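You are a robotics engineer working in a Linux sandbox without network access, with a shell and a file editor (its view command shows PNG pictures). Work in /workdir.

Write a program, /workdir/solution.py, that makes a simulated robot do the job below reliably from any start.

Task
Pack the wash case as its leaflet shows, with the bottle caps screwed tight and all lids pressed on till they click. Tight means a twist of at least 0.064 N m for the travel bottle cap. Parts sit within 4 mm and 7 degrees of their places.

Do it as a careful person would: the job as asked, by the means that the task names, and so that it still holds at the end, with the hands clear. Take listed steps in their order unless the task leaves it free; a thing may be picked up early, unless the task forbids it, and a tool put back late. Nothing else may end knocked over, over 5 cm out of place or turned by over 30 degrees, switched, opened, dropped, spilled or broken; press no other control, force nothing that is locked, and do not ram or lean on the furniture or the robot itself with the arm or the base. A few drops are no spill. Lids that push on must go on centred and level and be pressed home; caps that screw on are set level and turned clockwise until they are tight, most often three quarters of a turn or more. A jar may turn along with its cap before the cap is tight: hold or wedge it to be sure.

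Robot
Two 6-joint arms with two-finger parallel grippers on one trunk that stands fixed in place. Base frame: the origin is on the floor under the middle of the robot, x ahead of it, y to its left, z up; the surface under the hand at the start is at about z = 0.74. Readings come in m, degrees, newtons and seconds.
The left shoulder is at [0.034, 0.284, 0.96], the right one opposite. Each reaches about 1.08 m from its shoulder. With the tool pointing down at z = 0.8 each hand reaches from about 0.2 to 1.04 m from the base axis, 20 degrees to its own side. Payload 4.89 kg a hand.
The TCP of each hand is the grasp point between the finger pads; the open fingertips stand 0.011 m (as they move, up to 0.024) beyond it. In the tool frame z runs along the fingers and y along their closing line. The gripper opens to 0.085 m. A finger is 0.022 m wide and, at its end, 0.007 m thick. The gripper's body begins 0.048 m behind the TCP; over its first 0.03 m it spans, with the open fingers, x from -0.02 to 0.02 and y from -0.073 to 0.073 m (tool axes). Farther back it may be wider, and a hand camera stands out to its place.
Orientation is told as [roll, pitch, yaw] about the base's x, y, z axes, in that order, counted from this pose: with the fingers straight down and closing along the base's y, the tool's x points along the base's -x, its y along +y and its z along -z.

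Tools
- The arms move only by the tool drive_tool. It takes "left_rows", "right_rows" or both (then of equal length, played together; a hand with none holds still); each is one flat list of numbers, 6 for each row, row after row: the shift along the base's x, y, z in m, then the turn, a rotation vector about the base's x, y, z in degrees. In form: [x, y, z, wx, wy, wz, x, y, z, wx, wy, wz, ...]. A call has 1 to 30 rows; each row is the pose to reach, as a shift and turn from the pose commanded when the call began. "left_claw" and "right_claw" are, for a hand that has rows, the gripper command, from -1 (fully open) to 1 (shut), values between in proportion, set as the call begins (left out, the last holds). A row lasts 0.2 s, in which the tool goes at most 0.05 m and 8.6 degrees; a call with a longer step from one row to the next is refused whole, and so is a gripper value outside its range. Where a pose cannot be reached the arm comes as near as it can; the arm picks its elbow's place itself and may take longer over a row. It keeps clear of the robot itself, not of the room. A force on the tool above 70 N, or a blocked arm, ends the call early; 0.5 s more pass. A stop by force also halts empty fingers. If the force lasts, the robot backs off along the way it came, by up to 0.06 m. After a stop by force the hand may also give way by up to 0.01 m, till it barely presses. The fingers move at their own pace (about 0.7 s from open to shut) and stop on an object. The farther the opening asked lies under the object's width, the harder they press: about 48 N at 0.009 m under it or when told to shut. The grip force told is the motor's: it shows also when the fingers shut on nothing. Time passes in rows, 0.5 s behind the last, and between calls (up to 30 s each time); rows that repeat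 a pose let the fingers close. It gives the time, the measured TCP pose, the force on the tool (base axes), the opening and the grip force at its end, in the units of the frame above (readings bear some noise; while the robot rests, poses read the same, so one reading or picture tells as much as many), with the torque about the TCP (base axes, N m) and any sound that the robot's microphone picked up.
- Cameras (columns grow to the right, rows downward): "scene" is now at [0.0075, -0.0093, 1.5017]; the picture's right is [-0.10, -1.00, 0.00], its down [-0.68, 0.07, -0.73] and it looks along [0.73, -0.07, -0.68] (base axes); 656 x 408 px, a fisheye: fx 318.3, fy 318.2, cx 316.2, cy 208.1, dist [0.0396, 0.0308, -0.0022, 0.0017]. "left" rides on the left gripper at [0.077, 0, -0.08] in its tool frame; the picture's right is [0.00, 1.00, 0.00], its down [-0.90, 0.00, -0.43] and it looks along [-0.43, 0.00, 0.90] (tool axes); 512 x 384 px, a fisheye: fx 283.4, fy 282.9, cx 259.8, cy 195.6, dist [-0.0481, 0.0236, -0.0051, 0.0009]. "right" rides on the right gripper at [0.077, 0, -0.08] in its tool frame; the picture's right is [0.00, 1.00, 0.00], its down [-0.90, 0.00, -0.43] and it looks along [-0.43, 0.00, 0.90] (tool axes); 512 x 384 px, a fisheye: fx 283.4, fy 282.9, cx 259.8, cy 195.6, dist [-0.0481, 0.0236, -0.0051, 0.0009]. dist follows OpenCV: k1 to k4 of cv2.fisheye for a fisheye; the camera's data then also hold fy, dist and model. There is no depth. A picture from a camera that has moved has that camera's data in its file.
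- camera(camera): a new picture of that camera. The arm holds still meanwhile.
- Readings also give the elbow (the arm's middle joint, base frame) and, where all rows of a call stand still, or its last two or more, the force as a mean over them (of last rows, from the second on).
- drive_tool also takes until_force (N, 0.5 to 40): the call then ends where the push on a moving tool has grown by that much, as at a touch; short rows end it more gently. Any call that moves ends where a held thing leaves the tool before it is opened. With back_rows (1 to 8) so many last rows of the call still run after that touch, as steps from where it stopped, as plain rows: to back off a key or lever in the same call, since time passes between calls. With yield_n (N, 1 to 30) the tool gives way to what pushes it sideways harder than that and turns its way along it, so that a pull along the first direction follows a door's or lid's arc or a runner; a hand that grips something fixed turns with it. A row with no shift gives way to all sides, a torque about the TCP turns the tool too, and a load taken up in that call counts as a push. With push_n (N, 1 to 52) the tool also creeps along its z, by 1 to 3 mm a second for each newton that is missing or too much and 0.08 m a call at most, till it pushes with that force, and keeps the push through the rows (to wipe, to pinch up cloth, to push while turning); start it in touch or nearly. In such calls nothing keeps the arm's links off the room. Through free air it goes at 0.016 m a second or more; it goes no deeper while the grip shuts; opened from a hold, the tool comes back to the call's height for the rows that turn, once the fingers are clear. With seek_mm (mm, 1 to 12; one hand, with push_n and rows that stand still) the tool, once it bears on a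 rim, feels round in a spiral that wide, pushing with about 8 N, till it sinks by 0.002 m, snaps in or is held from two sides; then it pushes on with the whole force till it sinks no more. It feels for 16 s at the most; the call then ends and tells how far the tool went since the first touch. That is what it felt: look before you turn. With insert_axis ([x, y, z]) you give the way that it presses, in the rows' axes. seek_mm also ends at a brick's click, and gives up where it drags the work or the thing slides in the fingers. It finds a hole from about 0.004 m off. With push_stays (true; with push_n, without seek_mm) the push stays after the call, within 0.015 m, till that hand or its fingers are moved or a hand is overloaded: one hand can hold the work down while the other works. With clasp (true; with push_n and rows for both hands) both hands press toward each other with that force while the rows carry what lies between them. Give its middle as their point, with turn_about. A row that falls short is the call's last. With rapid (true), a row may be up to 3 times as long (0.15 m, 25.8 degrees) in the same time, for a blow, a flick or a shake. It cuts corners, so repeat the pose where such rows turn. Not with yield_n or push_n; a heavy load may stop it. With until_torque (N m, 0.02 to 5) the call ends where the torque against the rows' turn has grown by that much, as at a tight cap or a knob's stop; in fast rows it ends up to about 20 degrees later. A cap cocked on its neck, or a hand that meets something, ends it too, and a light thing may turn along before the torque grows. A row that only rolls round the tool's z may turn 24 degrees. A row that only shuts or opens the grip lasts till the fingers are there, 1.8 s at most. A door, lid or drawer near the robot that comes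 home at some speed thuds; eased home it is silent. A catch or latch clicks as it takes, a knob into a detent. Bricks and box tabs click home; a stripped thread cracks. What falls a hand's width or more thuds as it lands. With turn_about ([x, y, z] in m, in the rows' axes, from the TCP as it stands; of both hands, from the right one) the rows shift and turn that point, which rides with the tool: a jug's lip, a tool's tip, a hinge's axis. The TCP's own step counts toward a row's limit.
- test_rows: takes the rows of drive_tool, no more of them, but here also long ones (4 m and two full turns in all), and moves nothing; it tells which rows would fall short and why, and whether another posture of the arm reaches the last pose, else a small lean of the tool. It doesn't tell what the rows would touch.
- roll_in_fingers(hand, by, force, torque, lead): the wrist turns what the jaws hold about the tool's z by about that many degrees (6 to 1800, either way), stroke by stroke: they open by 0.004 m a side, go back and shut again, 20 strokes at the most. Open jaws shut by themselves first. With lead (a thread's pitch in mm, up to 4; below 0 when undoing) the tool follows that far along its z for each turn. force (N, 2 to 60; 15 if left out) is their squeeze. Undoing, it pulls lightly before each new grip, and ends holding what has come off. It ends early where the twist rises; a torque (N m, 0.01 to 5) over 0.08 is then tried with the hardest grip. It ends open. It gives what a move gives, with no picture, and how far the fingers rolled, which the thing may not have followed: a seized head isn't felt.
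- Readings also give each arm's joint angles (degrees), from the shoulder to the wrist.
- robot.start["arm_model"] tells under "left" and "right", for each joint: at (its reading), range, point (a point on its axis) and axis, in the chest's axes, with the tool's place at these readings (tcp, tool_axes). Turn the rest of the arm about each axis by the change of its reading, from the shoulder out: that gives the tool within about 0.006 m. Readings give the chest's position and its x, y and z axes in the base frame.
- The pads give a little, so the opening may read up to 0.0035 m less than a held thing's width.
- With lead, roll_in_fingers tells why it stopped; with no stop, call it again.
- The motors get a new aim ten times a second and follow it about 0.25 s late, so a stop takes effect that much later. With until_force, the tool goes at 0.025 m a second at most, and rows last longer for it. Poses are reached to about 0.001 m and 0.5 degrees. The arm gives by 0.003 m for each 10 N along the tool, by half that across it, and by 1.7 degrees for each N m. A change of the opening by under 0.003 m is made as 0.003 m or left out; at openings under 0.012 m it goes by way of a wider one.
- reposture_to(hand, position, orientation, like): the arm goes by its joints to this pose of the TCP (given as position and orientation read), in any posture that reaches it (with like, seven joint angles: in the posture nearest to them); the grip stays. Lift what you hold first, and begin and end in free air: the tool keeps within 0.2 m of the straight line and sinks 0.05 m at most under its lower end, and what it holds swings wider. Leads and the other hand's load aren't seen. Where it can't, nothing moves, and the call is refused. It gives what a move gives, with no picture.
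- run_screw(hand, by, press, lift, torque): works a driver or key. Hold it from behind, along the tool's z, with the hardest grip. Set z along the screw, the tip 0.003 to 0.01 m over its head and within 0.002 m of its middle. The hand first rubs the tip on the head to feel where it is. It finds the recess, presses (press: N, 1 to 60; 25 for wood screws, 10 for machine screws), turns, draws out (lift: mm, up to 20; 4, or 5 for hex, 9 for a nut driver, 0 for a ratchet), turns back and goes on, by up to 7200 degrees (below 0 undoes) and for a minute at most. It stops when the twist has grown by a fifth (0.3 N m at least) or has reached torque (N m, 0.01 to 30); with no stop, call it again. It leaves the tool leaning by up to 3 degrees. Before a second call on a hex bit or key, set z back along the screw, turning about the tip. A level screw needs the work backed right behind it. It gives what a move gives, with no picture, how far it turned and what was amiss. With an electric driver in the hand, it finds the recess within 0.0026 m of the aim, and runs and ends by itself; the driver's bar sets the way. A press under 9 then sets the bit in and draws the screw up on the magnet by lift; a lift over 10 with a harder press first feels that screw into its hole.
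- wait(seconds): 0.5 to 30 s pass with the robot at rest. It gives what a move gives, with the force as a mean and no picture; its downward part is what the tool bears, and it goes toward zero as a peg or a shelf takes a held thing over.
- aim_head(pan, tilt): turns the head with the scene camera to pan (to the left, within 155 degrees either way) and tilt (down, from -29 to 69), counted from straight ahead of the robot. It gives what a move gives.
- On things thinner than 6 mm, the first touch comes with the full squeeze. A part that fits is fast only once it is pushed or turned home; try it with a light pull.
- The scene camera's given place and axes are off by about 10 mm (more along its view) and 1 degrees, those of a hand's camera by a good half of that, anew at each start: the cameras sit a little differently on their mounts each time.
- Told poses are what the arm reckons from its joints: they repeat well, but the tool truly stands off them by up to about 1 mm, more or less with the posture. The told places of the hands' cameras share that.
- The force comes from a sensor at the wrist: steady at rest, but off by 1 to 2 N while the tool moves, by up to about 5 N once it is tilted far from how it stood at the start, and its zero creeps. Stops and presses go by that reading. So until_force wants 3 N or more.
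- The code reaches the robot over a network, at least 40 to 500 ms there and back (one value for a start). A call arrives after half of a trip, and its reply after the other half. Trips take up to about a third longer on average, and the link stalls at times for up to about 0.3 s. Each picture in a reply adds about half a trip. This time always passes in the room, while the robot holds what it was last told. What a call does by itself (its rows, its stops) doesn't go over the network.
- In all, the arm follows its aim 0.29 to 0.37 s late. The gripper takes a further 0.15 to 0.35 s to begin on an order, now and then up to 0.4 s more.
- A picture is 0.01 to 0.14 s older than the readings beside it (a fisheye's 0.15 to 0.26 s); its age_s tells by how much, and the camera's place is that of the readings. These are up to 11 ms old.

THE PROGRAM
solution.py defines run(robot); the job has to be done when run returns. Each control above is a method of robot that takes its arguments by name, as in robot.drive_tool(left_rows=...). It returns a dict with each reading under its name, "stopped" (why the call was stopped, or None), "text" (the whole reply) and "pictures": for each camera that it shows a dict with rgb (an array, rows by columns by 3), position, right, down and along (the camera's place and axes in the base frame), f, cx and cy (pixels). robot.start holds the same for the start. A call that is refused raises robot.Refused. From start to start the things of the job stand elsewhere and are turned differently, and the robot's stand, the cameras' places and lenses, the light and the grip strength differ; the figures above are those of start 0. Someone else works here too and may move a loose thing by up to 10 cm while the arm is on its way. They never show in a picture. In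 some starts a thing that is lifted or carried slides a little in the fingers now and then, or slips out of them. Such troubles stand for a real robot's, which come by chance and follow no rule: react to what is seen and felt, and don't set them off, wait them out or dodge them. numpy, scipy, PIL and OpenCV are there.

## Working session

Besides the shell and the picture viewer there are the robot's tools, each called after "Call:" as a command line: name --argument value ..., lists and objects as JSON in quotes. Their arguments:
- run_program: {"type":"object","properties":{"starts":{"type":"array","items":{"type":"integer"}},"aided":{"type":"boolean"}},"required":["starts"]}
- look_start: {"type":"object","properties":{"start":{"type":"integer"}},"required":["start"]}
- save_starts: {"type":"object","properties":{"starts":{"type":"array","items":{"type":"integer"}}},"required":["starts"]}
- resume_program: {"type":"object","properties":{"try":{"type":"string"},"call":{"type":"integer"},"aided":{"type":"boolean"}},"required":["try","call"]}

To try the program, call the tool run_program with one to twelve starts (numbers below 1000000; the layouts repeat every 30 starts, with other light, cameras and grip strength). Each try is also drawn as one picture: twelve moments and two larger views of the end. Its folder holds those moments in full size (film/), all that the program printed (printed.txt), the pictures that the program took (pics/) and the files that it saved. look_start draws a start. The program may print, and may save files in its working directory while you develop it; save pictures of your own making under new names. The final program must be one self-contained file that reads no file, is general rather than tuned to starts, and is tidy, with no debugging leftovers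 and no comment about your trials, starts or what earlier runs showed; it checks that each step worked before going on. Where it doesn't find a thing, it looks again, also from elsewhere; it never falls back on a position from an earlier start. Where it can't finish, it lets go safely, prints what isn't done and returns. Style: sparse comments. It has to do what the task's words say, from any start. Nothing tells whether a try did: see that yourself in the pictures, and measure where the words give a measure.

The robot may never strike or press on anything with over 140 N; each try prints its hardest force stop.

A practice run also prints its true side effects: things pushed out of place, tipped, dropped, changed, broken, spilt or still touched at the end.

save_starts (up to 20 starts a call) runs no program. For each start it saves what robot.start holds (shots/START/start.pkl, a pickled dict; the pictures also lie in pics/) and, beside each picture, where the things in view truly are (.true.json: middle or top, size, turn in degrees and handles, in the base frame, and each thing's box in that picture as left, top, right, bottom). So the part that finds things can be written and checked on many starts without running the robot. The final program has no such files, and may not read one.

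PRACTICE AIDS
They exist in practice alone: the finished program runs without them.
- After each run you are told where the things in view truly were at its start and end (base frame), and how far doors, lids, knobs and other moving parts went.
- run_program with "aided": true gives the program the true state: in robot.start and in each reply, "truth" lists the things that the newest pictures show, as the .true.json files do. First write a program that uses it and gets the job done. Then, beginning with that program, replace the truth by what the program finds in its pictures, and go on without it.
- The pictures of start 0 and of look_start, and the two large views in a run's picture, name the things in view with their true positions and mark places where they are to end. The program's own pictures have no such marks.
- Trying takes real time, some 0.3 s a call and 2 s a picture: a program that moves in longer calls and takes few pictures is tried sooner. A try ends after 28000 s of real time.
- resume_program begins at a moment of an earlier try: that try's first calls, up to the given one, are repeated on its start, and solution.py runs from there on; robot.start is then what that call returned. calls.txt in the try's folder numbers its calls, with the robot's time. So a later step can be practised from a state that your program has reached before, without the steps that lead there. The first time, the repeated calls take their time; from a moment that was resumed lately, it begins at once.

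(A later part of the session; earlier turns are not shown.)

```bash
cd /workdir/dev; ls; cat build.sh; cat cfg.json; wc -l src/*
```

```text
b1.pkl
b1.py
b2.py
b3.py
b4.py
ba.py
build.sh
cam.py
carries.pkl
cfg.json
col0.py
conf.py
data.py
e1.py
e10.py
e11.py
e12.py
e2.py
e3.py
e4.py
e5.py
e6.py
e7.py
e8.py
e9.py
ed.py
endoff.py
ev.sh
fake.py
fallen.py
flip.py
grips.py
h1.pkl
h2.pkl
h3.pkl
held.py
hist.py
ins.py
k0left.npy
kin.py
leaf.py
lg.sh
lib0.py
lib1.py
mont.py
mv.py
o1.txt
o2.txt
r1.py
reach.py
reach_bad.pkl
scat.py
show.py
sl2.pkl
sl2.py
sl3.py
slides.py
sol.py
src
src_bak1
src_bak2
src_bak3
survey.pkl
t1.py
t10.py
t11.py
t12.py
t13.py
t14.py
t15.py
t16.py
t17.py
t2.py
t3.py
t4.py
t5.py
t6.py
t7.py
t8.py
t9.py
t_table.py
tables.pkl
tones.pkl
viz.py
x_corner.py
x_debug.py
x_drop.py
x_e1.py
x_reach.py
x_seek.py
x_survey.py
#!/bin/bash
cd /workdir/dev
python3 - "$@" <<'PY'
import glob,sys
parts=[open(f).read().strip('\n') for f in sorted(glob.glob('src/*.py'))]
src='\n\n\n'.join(parts)+'\n'
open('sol.py','w').write(src)
if len(sys.argv)>1:
    extra=''.join('\n\n'+open(f).read() for f in sys.argv[1:] if f!='final')
    open('../solution.py','w').write(src+extra)
PY
{"drop":0.35,"seed":3,"span":[0.2,1.1]}
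  113 src/10_base.py
  136 src/20_parts.py
  118 src/30_view.py
  180 src/35_fit.py
   95 src/40_arm.py
  387 src/45_world.py
  223 src/50_hand.py
  123 src/55_plan.py
  499 src/60_job.py
 1874 total
```

```bash
cd /workdir/dev; cat src/10_base* src/20_parts* src/30_view*
```

```text
"""Packs the wash case as its leaflet shows, guided by the hand cameras and by touch."""
from dataclasses import dataclass, field
from functools import lru_cache

import cv2
import numpy as np
from scipy.ndimage import gaussian_filter, gaussian_filter1d
from scipy.sparse import csgraph, csr_matrix
from scipy.spatial.transform import Rotation

MM = 0.001
TABLE = 0.74
UP = np.array([0.0, 0.0, 1.0])
FINGERS_DOWN = np.diag([-1.0, 1.0, -1.0, 1.0])


class Trouble(Exception):
    """A step did not work out."""


class Moved(Trouble):
    """Things no longer stand as they did when the step was planned."""


class NoWay(Trouble):
    """There is no clear way to a pose; the hand has not set off."""


# ---------------------------------------------------------------- poses

def frame(shift=(0, 0, 0), turn=(0, 0, 0)):
    """Pose from a shift in metres and a rotation vector in degrees."""
    pose = np.eye(4)
    pose[:3, :3] = cv2.Rodrigues(np.radians(np.asarray(turn, float)))[0]
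    pose[:3, 3] = shift
    return pose


def upright(x=0.0, y=0.0, z=0.0, yaw=0.0):
    return frame((x, y, z), (0, 0, yaw))


def tool_pose(position, yaw, pitch=0.0, roll=0.0):
    return upright(*position, yaw) @ frame(turn=(0, pitch, 0)) @ frame(turn=(roll, 0, 0)) @ FINGERS_DOWN


def tool_angles(pose):
    return Rotation.from_matrix((pose @ FINGERS_DOWN)[:3, :3]).as_euler("ZYX", degrees=True)


def shifted(pose, shift):
    change = np.zeros(np.shape(shift)[:-1] + (4, 4))
    change[..., :3, 3] = shift
    return pose + change


def lifted(pose, height):
    return shifted(pose, np.multiply.outer(height, UP))


def backed_off(tool, height):
    """A tool pose lifted without moving along its closing line."""
    closing = tool[..., :3, 1]
    way = UP - closing * closing[..., 2:]
    return shifted(tool, way * height / way[..., 2:])


def nudged(pose, shift, turn):
    """The pose shifted along, and turned in its place about, the base's axes."""
    return frame(pose[:3, 3] + shift, turn) @ shifted(pose, -pose[:3, 3])


def turn_between(a, b):
    return Rotation.from_matrix(b[:3, :3] @ a[:3, :3].T).as_rotvec(degrees=True)


def put(pose, points):
    return points @ np.swapaxes(pose[..., :3, :3], -1, -2) + pose[..., None, :3, 3]


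def lowest(pose, points):
    return put(pose, points)[..., 2].min(-1)


def highest(pose, points):
    return put(pose, points)[..., 2].max(-1)


def yaw_of(pose):
    return np.degrees(np.arctan2(pose[1, 0], pose[0, 0]))


def lean_of(pose):
    return np.degrees(np.arccos(np.clip(pose[2, 2], -1, 1)))


def wrap(angle):
    return (angle + 180) % 360 - 180


def norm(v):
    return np.linalg.norm(v, axis=-1)


def unit(v):
    return v / np.maximum(norm(v), 1e-12)[..., None]


def dot(a, b):
    return (a * b).sum(-1)


inverse = np.linalg.inv
# ---------------------------------------------------------------- the things, in millimetres

CIRCLE = np.array([(np.cos(angle), np.sin(angle)) for angle in (np.arange(40) + 0.5) * np.pi / 20])


class Solid:
    """A rounded box or cylinder; each level is a height and how far the side is set in there."""

    def __init__(self, half_x, half_y, radius, levels, x=0.0, y=0.0):
        corners = np.sign(CIRCLE) * (half_x - radius, half_y - radius) + (x, y)
        self.points = MM * np.vstack([np.c_[corners + (radius - inset) * CIRCLE, np.full(40, z)]
                                      for z, inset in levels])
        low, high = levels[0][0], levels[-1][0]
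        self.middle = MM * np.array([x, y, (low + high) / 2])
        self.core = MM * np.array([half_x - radius, half_y - radius])
        self.radius, self.half_height = MM * radius, MM * (high - low) / 2

    def distance(self, points):
        offset = np.abs(points - self.middle)
        x, y = offset[..., 0] - self.core[0], offset[..., 1] - self.core[1]
        side = np.hypot(np.maximum(x, 0), np.maximum(y, 0)) + np.minimum(np.maximum(x, y), 0) - self.radius
        top = offset[..., 2] - self.half_height
        return np.hypot(np.maximum(side, 0), np.maximum(top, 0)) + np.minimum(np.maximum(side, top), 0)

    def skin(self):
        """Points all over the surface, on the faces as well as at the corners."""
        axes = [np.linspace(-half, half, int(half / 0.01) + 2) for half in (*self.core + self.radius, self.half_height)]
        grid = self.middle + np.stack(np.meshgrid(*axes), -1).reshape(-1, 3)
        return np.vstack([self.points[::2], grid[np.abs(self.distance(grid)) < MM]])

    def ring(self, inset, z):
        half = self.core + self.radius
        round_it = CIRCLE / np.abs(CIRCLE).max(1, keepdims=True) if self.core.any() else CIRCLE
        return np.c_[round_it * (half - inset * MM), np.full(len(CIRCLE), z * MM)]


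def cylinder(radius, levels, x=0.0, y=0.0):
    return Solid(radius, radius, radius, levels, x, y)


@dataclass
class Hold:
    """A way to grip a part: its width there, the height of the fingertips, the way across it."""
    width: float
    tips: float
    yaw: float = 0.0
    aside: float = 0.0
    cost: float = 0.0


@dataclass
class Kind:
    colour: str
    seen: list
    holds: list = field(default_factory=list)
    squeeze: float = 8.0
    headroom: float = 12.0
    oblong: bool = False
    unseen: list = field(default_factory=list)
    holes: list = field(default_factory=list)
    # Two rings (inset, height) with a bright rim or band between them that tells one end from the other.
    mark: tuple = ()

    def __post_init__(self):
        self.solids = self.seen + self.unseen
        self.points = np.vstack([solid.points for solid in self.solids])
        self.skin = np.vstack([solid.skin() for solid in self.solids])
        self.height = self.points[:, 2].max()
        self.radius = norm(self.points[:, :2]).max()

    def distance(self, points):
        return np.min([solid.distance(points) for solid in self.solids], axis=0)


def bottle(colour):
    return Kind(colour, [cylinder(18, [(0, 1), (1, 0), (64, 0), (70, 5)]), cylinder(10.5, [(70, 0), (83, 0)])],
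                [Hold(36, 42), Hold(36, 20, cost=3), Hold(21, 72.5, cost=4)])


def pot(colour):
    return Kind(colour, [cylinder(21, [(0, 1), (1, 0), (20.5, 0)]), cylinder(17.3, [(20, 0), (27.8, 0)])],
                [Hold(42, 11.5)], squeeze=3.5, mark=((0.5, 27.8), (7, 27.8)))


TUBE = Kind("teal", [cylinder(12.6, [(0, 2), (2, 0), (94, 0), (96.8, 1.2), (98, 4)])],
            [Hold(25.5, 56), Hold(25.5, 68, cost=2), Hold(25.5, 36, cost=3), Hold(25.5, 10, cost=6)],
            headroom=22, mark=((0, 56), (0, 65)))
CAP = Kind("white", [cylinder(15, [(0, 0), (19.5, 0), (20.5, 1)])], [Hold(30, 6)], mark=((0.5, 0), (7, 0)))
POT_LID = Kind("white", [cylinder(21, [(0, 0), (15.6, 0), (16.3, 0.7)])], [Hold(42, 3.5)], mark=((0.5, 0), (7, 0)))
DISH = Kind("red", [Solid(40, 28, 5, [(0, 1.4), (1.4, 0), (10, 0)]), Solid(36.8, 24.8, 2, [(10, 0), (18.5, 0)])],
            [Hold(73.5, 11.5, 90, aside, abs(aside) / 30) for aside in (0, -18, 18)]
            + [Hold(80, 3, 90, cost=3), Hold(56, 3, cost=12)],
            oblong=True, mark=((0.5, 18.5), (7, 18.5)))
SOAP = Kind("soap", [Solid(31, 19, 7.5, [(0, 7), (2, 2), (7, 0), (17, 0), (22, 2), (24, 7)])],
            [Hold(62, 11, 90), Hold(38, 11, cost=0.5)], squeeze=4.5, oblong=True)
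DISH_LID = Kind("red", [Solid(39.9, 27.9, 5, [(0, 0.5), (0.5, 0), (17.6, 0), (20.4, 1.2), (21.6, 4)])],
                [Hold(80, 10, 90, aside, cost) for aside, cost in ((0, 0), (-19, 0.6), (19, 0.6), (-22, 5), (22, 5))]
                + [Hold(56, 10, cost=12)],
                oblong=True, mark=((0.5, 0), (7, 0)))
CASE_LID = Kind("navy", [Solid(39.1, 6.4, 1, [(105.3, 0), (114, 0)])]
                + [Solid(4.5, 6.4, 1, [(90, 0), (106, 0)], x) for x in (-34.6, 34.6)],
                [Hold(13.5, 94)], squeeze=14, headroom=22, oblong=True,
                unseen=[Solid(109, 71.5, 8, [(0, 0), (90, 0)])])
CASE = Kind("tray", [Solid(105.2, 67.8, 6, [(25, 0), (34, 0)])], oblong=True,
            unseen=[Solid(109, 71.5, 8, [(0, 0), (25, 0)])],
            holes=[(-74.2, 32.3, 18.7), (-22.1, 32.3, 18.7), (30.1, 32.3, 18.7), (79.4, 32.3, 13.7)])


@dataclass
class Seat:
    """Where a part's foot belongs on its host; how much higher it stands on the rim, and when just set in."""
    x: float
    y: float
    z: float
    rim: float
    loose: float = 0.0
    fasten: str = ""


# The leaflet's steps in their order: name, kind, host, seat.
PACKING = [
    ("shampoo bottle", bottle("pink"), "wash case", Seat(-74.2, 32.3, 8, 26)),
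    ("shower gel bottle", bottle("green"), "wash case", Seat(-22.1, 32.3, 8, 26)),
    ("conditioner bottle", bottle("yellow"), "wash case", Seat(30.1, 32.3, 8, 26)),
    *[(f"{name} bottle's cap", CAP, f"{name} bottle", Seat(0, 0, 70, 13, 5, "screw"))
      for name in ("shampoo", "shower gel", "conditioner")],
    ("toothbrush tube", TUBE, "wash case", Seat(79.4, 32.3, 5, 29)),
    ("day cream pot", pot("orange"), "wash case", Seat(-74.2, -31.1, 25, 9)),
    ("night cream pot", pot("purple"), "wash case", Seat(-19.1, -31.1, 25, 9)),
    *[(f"{name} cream pot's lid", POT_LID, f"{name} cream pot", Seat(0, 0, 22, 6, 1, "press"))
      for name in ("day", "night")],
    ("soap dish", DISH, "wash case", Seat(54.1, -31.1, 26, 8)),
    ("soap", SOAP, "soap dish", Seat(0, 0, 5, 14, 3.5)),
    ("soap dish lid", DISH_LID, "soap dish", Seat(0, 0, 12, 7, 1, "press")),
    ("wash case lid", CASE_LID, "wash case", Seat(0, 0, 24, 10, 1, "press")),
]
# ---------------------------------------------------------------- pictures

# Log red/green and log blue/green against the table's wood: a span, its tolerance, the least brightness.
COLOURS = {
    "wood": ((0.03, -0.05), (-0.02, 0.04), 0.03, -1.0),
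    "pink": ((0.12, 0.35), (0.65, 0.57), 0.06, -1.5),
    "green": ((-0.42, 0.10), (-0.95, -0.10), 0.065, -1.8),
    "yellow": ((-0.10, -0.27), (0.02, -1.30), 0.07, -1.5),
    "orange": ((0.20, -0.20), (0.50, -0.85), 0.08, -1.8),
    "peach": ((0.11, -0.02), (0.26, -0.10), 0.035, -0.4),
    "purple": ((-0.04, 0.55), (0.22, 1.15), 0.07, -1.8),
    "teal": ((-0.55, 0.27), (-1.20, 0.30), 0.065, -1.8),
    "red": ((0.32, 0.23), (1.10, 0.24), 0.07, -1.5),
    "soap": ((-0.13, 0.115), (-0.165, 0.16), 0.02, -0.8),
    "white": ((-0.16, 0.235), (-0.205, 0.285), 0.02, -0.6),
    "tray": ((-0.245, 0.33), (-0.285, 0.37), 0.02, -0.9),
    "navy": ((-0.33, 0.48), (-0.47, 0.66), 0.05, -2.2),
}

# What glare or shade can make of a colour, and how far that counts.
ALIKE = {"white": {"soap": 0.6}, "tray": {"white": 0.6}, "red": {"pink": 0.8}, "orange": {"peach": 0.9, "red": 0.6}}


def label_colours(rgb):
    logs = np.log(cv2.GaussianBlur(rgb, (0, 0), 0.8) + 8)
    tone = np.dstack([logs[..., 0] - logs[..., 1], logs[..., 2] - logs[..., 1], logs.max(-1)])
    sample = tone[::3, ::3].reshape(-1, 3)
    sample = sample[sample[:, 2] > 3.7]
    wood = np.array([0.205, -0.30, 4.7])
    for spread in (0.2, 0.12, 0.08):
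        near = norm(sample[:, :2] - wood[:2]) < spread
        if near.sum() > 100:
            wood = np.median(sample[near], axis=0)
    a, b, light = cv2.split((tone - wood).astype(np.float32))
    best = np.full(a.shape, 3.0, np.float32)
    labels = np.full(a.shape, -1, np.int8)
    for index, ((a0, b0), (a1, b1), tolerance, darkest) in enumerate(COLOURS.values()):
        da, db = a1 - a0, b1 - b0
        along = np.clip(((a - a0) * da + (b - b0) * db) / (da * da + db * db), 0, 1)
        miss = np.hypot(a - a0 - along * da, b - b0 - along * db) / tolerance
        better = (miss < best) & (light > darkest)
        best[better], labels[better] = miss[better], index
    return labels, light


def told_pose(picture):
    u, _, v = np.linalg.svd(np.c_[picture["right"], picture["down"], picture["along"]])
    pose = frame(picture["position"])
    pose[:3, :3] = u @ v
    return pose


class View:
    """A picture with its lens and place; a hand's picture also knows where the fingers were."""

    def __init__(self, picture, hand=None):
        self.rgb = np.asarray(picture["rgb"], np.float32)
        self.labels, self.light = label_colours(self.rgb)
        self.told = told_pose(picture)
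        self.focus = np.array([picture["f"], picture["fy"]])
        self.centre = np.array([picture["cx"], picture["cy"]])
        self.lens = np.r_[np.asarray(picture["dist"], float)[::-1], 1.0]
        self.hand = hand
        if hand:
            self.tool, self.opening = hand.pose, hand.opening

    @property
    def pose(self):
        return self.tool @ self.hand.mount if self.hand else self.told

    def project(self, points):
        pose = self.pose
        local = (points - pose[:3, 3]) @ pose[:3, :3]
        off_axis = np.hypot(local[..., 0], local[..., 1]) + 1e-12
        angle = np.minimum(np.arctan2(off_axis, local[..., 2]), 1.7)
        bent = angle * np.polyval(self.lens, angle * angle)
        return self.centre + self.focus * local[..., :2] * (bent / off_axis)[..., None]

    def rays(self, pixels):
        offset = (pixels - self.centre) / self.focus
        angle = norm(offset)
        for _ in range(6):
            angle = norm(offset) / np.polyval(self.lens, angle * angle)
        return np.c_[unit(offset) * np.sin(angle)[:, None], np.cos(angle)] @ self.pose[:3, :3].T

    def edges(self):
        """The direction of the edges as a doubled angle, of length near 1 on the crest of a clear one."""
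        logs = np.log(cv2.GaussianBlur(self.rgb, (0, 0), 1.2) + 8)
        doubled = ((cv2.Sobel(logs, -1, 1, 0) + 1j * cv2.Sobel(logs, -1, 0, 1)) ** 2).sum(-1)
        doubled /= cv2.dilate(np.abs(doubled), np.ones((5, 5))) + 0.2
        return np.dstack([doubled.real, doubled.imag]).astype(np.float32)

    def remoteness(self, point):
        """The distance to a point, counted longer towards the picture's edge; infinite outside it."""
        half = np.array(self.labels.shape[::-1]) / 2
        offset = self.project(point) - half
        inside = (np.abs(offset) < half).all()
        return norm(self.pose[:3, 3] - point) * (1 + (norm(offset) / 260) ** 2) if inside else np.inf

    def where(self, colour):
        weights = {colour: 1.0, **ALIKE.get(colour, {})}
        return np.array([weights.get(name, 0) for name in COLOURS] + [0], np.float32)[self.labels]

    def cover(self, clouds, grow=0):
        """Mask of the pixels that convex point clouds cover."""
        mask = np.zeros(self.labels.shape, np.uint8)
        for cloud in clouds:
            hull = cv2.convexHull(self.project(cloud).astype(np.float32))
            cv2.fillConvexPoly(mask, np.round(hull * 8).astype(np.int32), 1, shift=3)
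        return widened(mask, grow)


def widened(image, cells):
    return cv2.dilate(image, cv2.getStructuringElement(cv2.MORPH_ELLIPSE, (2 * cells + 1,) * 2))


def sample(image, pixels, outside=0.0, smooth=cv2.INTER_LINEAR):
    return cv2.remap(image, pixels.astype(np.float32), None, smooth, borderValue=outside)
```

```bash
cd /workdir/dev; cat src/35_fit* src/40_arm*
```

```text
# ---------------------------------------------------------------- fitting shapes to pictures

def outline(view, kind, pose, count=90):
    """Points along a thing's silhouette, with its direction there, in the base frame."""
    to_camera = inverse(view.pose) @ pose
    hulls = []
    for solid in kind.seen:
        local = put(to_camera, solid.points)
        if local[:, 2].min() < 0.01:
            return np.zeros((0, 3)), np.zeros((0, 3))
        flat = local[:, :2] / local[:, 2:]
        order = cv2.convexHull(flat.astype(np.float32), returnPoints=False).ravel()
        order = np.r_[order, order[0]]
        hulls.append((solid.points[order], flat[order]))
    spacing = sum(norm(np.diff(flat, axis=0)).sum() for _, flat in hulls) / (3 * count)
    points, directions = [], []
    for ring, seen in hulls:
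        run = np.r_[0, np.cumsum(norm(np.diff(seen, axis=0)))]
        marks = np.arange(spacing / 2, run[-1], spacing)
        here = np.stack([np.interp(marks, run, axis) for axis in ring.T], -1)
        along = unit(np.diff(ring, axis=0)[np.searchsorted(run, marks) - 1])
        local = put(to_camera, here)
        keep = np.ones(len(here), bool)
        for other, flat in hulls:
            if other is not ring:
                sides = unit(np.diff(flat, axis=0))
                offset = (local[:, :2] / local[:, 2:])[:, None] - flat[:-1]
                keep &= (sides[:, 0] * offset[..., 1] - sides[:, 1] * offset[..., 0]).min(1) < -0.002
        points.append(here[keep])
        directions.append(along[keep])
    chosen = np.linspace(0, sum(map(len, points)), count, endpoint=False).astype(int)
    points, directions = [np.vstack(points)[chosen]], [np.vstack(directions)[chosen]]
    for x, y, radius in kind.holes:
        points.append(np.c_[MM * ((x, y) + radius * CIRCLE), np.full(len(CIRCLE), kind.height)])
        directions.append(np.c_[CIRCLE[:, ::-1] * (-1, 1), np.zeros(len(CIRCLE))])
    return put(pose, np.vstack(points)), np.vstack(directions) @ pose[:3, :3].T


def trace(view, own, hidden, points, directions, reach, lenient=False):
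    """Looks across an outline for the edge of the colour `own`; if lenient, any clear edge will do instead.

    Gives the visible points, their normals in the picture, and the pixels of the edge (NaN if none).
    """
    pixels = view.project(points)
    height, width = hidden.shape
    column, row = np.clip(np.round(pixels).astype(int), 0, (width - 1, height - 1)).T
    shown = (hidden[row, column] == 0) & (np.abs(pixels - (width / 2, height / 2)) < (width / 2 - 5, height / 2 - 5)).all(1)
    points, pixels = points[shown], pixels[shown]
    if not len(points):
        return points, pixels, pixels
    along = unit(view.project(points + 1e-4 * directions[shown]) - pixels)
    normals = along[:, ::-1] * (1, -1)
    steps = np.arange(-reach - 4, reach + 4.1, 0.5)
    line = pixels[:, None] + normals[:, None] * steps[:, None]
    colour = sum(sample(view.rgb, line + aside * along[:, None], smooth=cv2.INTER_CUBIC) for aside in (-1.3, 0, 1.3))
    colour = (colour + np.roll(colour, 1, 1) + np.roll(colour, -1, 1)) / 9
    own = cv2.blur(sample(own, line), (4, 1))
    change = np.roll(colour, -1, 1) - np.roll(colour, 1, 1)
    # Shading changes brightness, the edge changes hue too: brightness counts less.
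    brighter = dot(change, unit(np.roll(colour, 4, 1) + 1))
    strength = np.sqrt(np.maximum(dot(change, change) - 0.92 * brighter ** 2, 0))
    before, after = np.roll(strength, 1, 1), np.roll(strength, -1, 1)
    contrast = np.roll(own, 5, 1) - 0.8 * np.roll(own, -5, 1)
    usable = (contrast > 0.3) & (strength > 1.2)
    if lenient:
        usable |= (contrast > -0.2) & (strength > max(2.5, 3.5 * np.percentile(strength, 30)))
    usable &= (strength >= before) & (strength > after) & (np.abs(steps) <= reach) & (sample(hidden, line, 1) == 0)
    score = usable * np.maximum(contrast, 0.25) * np.sqrt(strength) * np.exp(-0.5 * (steps / reach) ** 2)
    best = np.arange(len(points)), score.argmax(1)
    bend = np.minimum(before[best] + after[best] - 2 * strength[best], -1e-6)
    offset = steps[best[1]] + 0.25 * (before[best] - after[best]) / bend
    return points, normals, pixels + normals * np.where(usable[best], offset, np.nan)[:, None]


@dataclass
class Fit:
    pose: np.ndarray
    shown: int
    matched: int

    @property
    def share(self):
        return self.matched / (self.shown + 5)

    @property
    def sure(self):
        return self.matched >= 28 and self.share >= 0.52

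    @property
    def absent(self):
        return self.shown >= 45 and self.share < 0.25


def fit(kind, pose, views, masks, give, about=None, floor=0.0, reach=12.0, lenient=False, calibrate=False):
    """Moves `pose` till the outline lies on the edges in all views.

    `give` is how far it is expected to move along (mm) and round (degrees) the axes of `about`.
    With `calibrate`, the mount of the views' camera is corrected as well.
    """
    about = pose if about is None else about
    relative = inverse(about) @ pose
    scale = np.r_[give, np.array([8, 8, 8, 1, 1, 1]) * calibrate] * np.tile(np.repeat([MM, np.pi / 180], 3), 2)
    owns = [view.where(kind.colour) for view in views]
    state = np.zeros(12)
    hand = views[0].hand
    mount = hand.mount if calibrate else None
    for span in np.maximum(reach * 0.6 ** np.arange(np.ceil(np.log(reach / 2) / np.log(1 / 0.6)) + 2), 2):
        rows, misses, shown = [], [], 0
        for view, own, hidden in zip(views, owns, masks):
            points, directions = outline(view, kind, pose, 160 if kind is CASE else 90)
            above = points[:, 2] > floor
            points, normals, edges = trace(view, own, hidden, points[above], directions[above], span, lenient)
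            shown += len(points)
            found = np.isfinite(edges[:, 0])
            points, normals, edges = points[found], normals[found], edges[found]
            pixels = view.project(points)
            slope = dot(view.project(points + 1e-5 * np.eye(3)[:, None]) - pixels, normals).T / 1e-5
            pivot, camera = (pose @ inverse(relative))[:3, 3], view.pose
            rows.append(np.c_[slope @ about[:3, :3], np.cross(points - pivot, slope) @ about[:3, :3],
                              -slope @ camera[:3, :3], -np.cross(points - camera[:3, 3], slope) @ camera[:3, :3]])
            misses.append(dot(edges - pixels, normals))
        rows, misses = np.vstack(rows) * scale, np.concatenate(misses)
        step = np.zeros(12)
        for tolerance in (1.0, 0.5, 0.25, 0.25):
            weighted = rows.T / (1 + ((misses - rows @ step) / (span * tolerance)) ** 2)
            step = np.linalg.solve(weighted @ rows + np.eye(12), weighted @ misses - state)
        state += step
        change = state * scale
        pose = about @ frame(change[:3], np.degrees(change[3:6])) @ relative
        if calibrate:
            hand.mount = mount @ frame(change[6:9], np.degrees(change[9:]))
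    return Fit(pose, shown, int((np.abs(misses - rows @ step) < 1.1).sum()))


class Imprint:
    """The edges that a part shows when just gripped, from which to tell how it has slid between the pads."""

    def __init__(self, part, view, hidden):
        edges = view.edges()
        own = view.cover([put(part.pose, solid.points) for solid in part.kind.seen], 2) > hidden
        rows, columns = np.argwhere(own & (norm(edges) > 0.55)).T
        chosen = slice(None, None, len(rows) // 500 + 1)
        self.edges = edges[rows[chosen], columns[chosen]]
        rays = view.rays(np.c_[columns, rows][chosen])
        points = view.pose[:3, 3] + rays[:, None] * np.arange(0.05, 0.25, MM / 2)[:, None]
        gaps = np.min([solid.distance(put(inverse(part.pose), points)) for solid in part.kind.seen], axis=0)
        points = points[np.arange(len(points)), np.maximum(gaps, 0).argmin(1)]
        self.points = put(inverse(part.pose), points)
        self.range = int(max(np.ptp(put(inverse(view.tool), points)[:, 0]) * 0.8 / MM, 24))
        pads = part.pose @ upright(0, part.hold.aside * MM, (part.hold.tips + 8) * MM)
        pads = upright(*pads[:3, 3], tool_angles(view.tool)[0])
        self.pads_in_tool, self.part_in_pads = inverse(view.tool) @ pads, inverse(pads) @ part.pose

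    def slid(self, slides):
        """The part's poses in the tool frame after slides: across and up (mm), and round the closing line."""
        poses = np.tile(np.eye(4), (len(slides), 1, 1))
        poses[:, :3, :3] = Rotation.from_euler("y", slides[:, 2:], degrees=True).as_matrix()
        poses[:, (0, 2), 3] = slides[:, :2] * MM
        return self.pads_in_tool @ poses @ self.part_in_pads

    def follow(self, view, local):
        """The part's pose in the tool frame if one matches clearly better than `local`, else None."""
        if len(self.points) < 30:
            return None
        edges = view.edges()

        def match(poses):
            return dot(sample(edges, view.project(put(view.tool @ poses, self.points))), self.edges).mean(1)

        present = match(local[None])[0]
        if present > 0.72 * dot(self.edges, self.edges).mean():
            return None
        best = np.array([0, -9, 0])
        for steps, size in (((self.range, 13, 8), 1.0), ((3, 3, 3), 0.3)):
            grid = np.stack(np.meshgrid(*[np.arange(-n, n + 1) for n in steps]), -1).reshape(-1, 3)
            slides = best + grid * size * (0.75, 1.0, 1.5)
            scores = np.concatenate([match(self.slid(some)) for some in np.array_split(slides, 20)])
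            scores -= 0.05 * np.log1p(norm(slides / (6, 12, 9)))
            best = slides[scores.argmax()]
        return self.slid(best[None])[0] if present < 0.72 * scores.max() else None
# ---------------------------------------------------------------- the arm and the gripper

def tip_reach(opening):
    """How far the fingertips stand beyond the TCP."""
    return np.sqrt(0.0575 ** 2 - (opening / 2 - 0.0055) ** 2) - 0.033


def link(sections, spacing):
    """Surface points of a bar through sections (half width in x, y from, y to, z), all in mm."""
    sections = np.array(sections, float)
    points = []
    for start, end in zip(sections, sections[1:]):
        for half, inner, outer, z in np.linspace(start, end, int(np.abs(end - start).max() / spacing) + 2):
            points += [(x, y, z) for x in np.linspace(-half, half, int(2 * half / spacing) + 2) for y in (inner, outer)]
    return MM * np.array(points)


@lru_cache(maxsize=None)
def gripper(opening):
    """The gripper's convex pieces as point clouds in the tool frame."""
    pad, tip = opening / 2 / MM, tip_reach(opening) / MM
    elbow = 73 - 0.0021 * (85 - 2 * pad) ** 2
    finger = [link([(11, pad, pad + 7.5, tip), (11, pad, pad + 7.5, tip - 38)], 7),
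              link([(7.5, pad + 7, pad + 13, tip - 6), (7.5, pad + 7, pad + 13, tip - 40)], 8),
              link([(18, pad + 2, pad + 14, tip - 38), (16, pad + 1, pad + 31, tip - 45),
                    (15, pad + 18, pad + 33, tip - 54)], 9),
              link([(15, pad + 18, pad + 33, tip - 54), (15, elbow - 18, elbow, tip - 92)], 15),
              link([(20, pad + 1, pad + 15, tip - 44), (20, 6, 21, -75)], 20)]
    palm = link([(16, -18, 18, -48), (20, -42, 42, -78)], 16)
    return finger + [piece * (1, -1, 1) for piece in finger] + [palm]


# The hand's body, its camera and the block opposite, as spheres in the tool frame.
HAND_SPHERES = MM * np.array([(0, 0, -125, 46), (0, 0, -165, 44), (0, 0, -205, 44), (78, 0, -96, 21),
                              (52, 0, -110, 12), (-42, 0, -92, 21), (-42, 0, -108, 21)])
ARM_RADIUS = 0.062


def grasp(hold, turn, tilt):
    """The tool's pose in the frame of a part that it grips, tilted about the closing line."""
    slant = np.radians(min(abs(tilt), 90))
    height = hold.tips + 10 * np.cos(slant) + 11 * np.sin(slant)
    return (upright(0, hold.aside * MM, height * MM) @ tool_pose((0, 0, 0), hold.yaw + turn, tilt)
            @ frame((0, 0, 10 * MM - tip_reach(hold.width * MM))))


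@lru_cache(maxsize=None)
def pad(opening):
    """Points all over the face of one finger, in the tool frame."""
    x, back = np.meshgrid(np.linspace(-11, 11, 15) * MM, np.linspace(0, 36, 25) * MM)
    return np.c_[x.ravel(), np.full(x.size, opening / 2), tip_reach(opening) - back.ravel()]


@dataclass
class Posture:
    """What the arm does for each of some tool poses; the excess tells how far that is beyond its limits."""
    excess: np.ndarray
    bend: np.ndarray
    wrist: np.ndarray
    yaw: np.ndarray
    joints: np.ndarray


def posture(side, poses):
    axis, across = poses[..., :3, 2], poses[..., :3, 0]
    base = np.array([0.06, 0.42 * side, 0.96])
    outer = poses[..., :3, 3] - 0.2422 * axis
    span = outer - base
    heading = (np.arctan2(span[..., 1], span[..., 0])
               + side * np.arcsin(np.minimum(0.134 / norm(span[..., :2]), 1)))
    ahead = np.stack([np.cos(heading), np.sin(heading), 0 * heading], -1)
    normal = np.cross(UP, ahead)
    middle_axis = unit(np.cross(axis, normal))
    inner = outer - 0.1 * middle_axis
    out, up = dot(inner - base, ahead), inner[..., 2] - base[2]
    bend = np.arccos(np.clip((out ** 2 + up ** 2 - 0.425 ** 2 - 0.392 ** 2) / (2 * 0.425 * 0.392), -1, 1))
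    shoulder = np.arctan2(out, up) - np.arctan2(0.392 * np.sin(bend), 0.425 + 0.392 * np.cos(bend))
    elbow = base + 0.425 * (np.sin(shoulder)[..., None] * ahead + np.cos(shoulder)[..., None] * UP)
    forearm_end = inner + 0.134 * side * normal
    wrist = np.degrees(np.arctan2(dot(np.cross(middle_axis, across), axis), -dot(middle_axis, across)))
    yaw = np.degrees(np.arctan2(-across[..., 1], -across[..., 0]))
    yaw = wrist + np.degrees(heading) + wrap(yaw - wrist - np.degrees(heading))
    bend = np.degrees(bend)
    inwards = side * dot(axis, normal)
    excess = np.max([14 - bend, bend - 135, np.abs(wrist) - 168, 150 * (inwards - 0.74), -150 * (inwards + 0.92)], 0)
    joints = np.stack([outer, inner, forearm_end, (2 * forearm_end + elbow) / 3, elbow], -2)
    return Posture(excess, bend, wrist, yaw, joints)


def spheres(side, poses, opening, load=None, every=1):
    """Middles, for each tool pose, and radii of spheres that stand for the arm, the hand and what it holds."""
    points = np.vstack(gripper(opening) + ([] if load is None else [load]))[::every]
    joints = posture(side, poses).joints
    radii = np.r_[np.zeros(len(points)), HAND_SPHERES[:, 3], np.full(joints.shape[-2], ARM_RADIUS)]
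    return np.concatenate([put(poses, np.vstack([points, HAND_SPHERES[:, :3]])), joints], -2), radii
```

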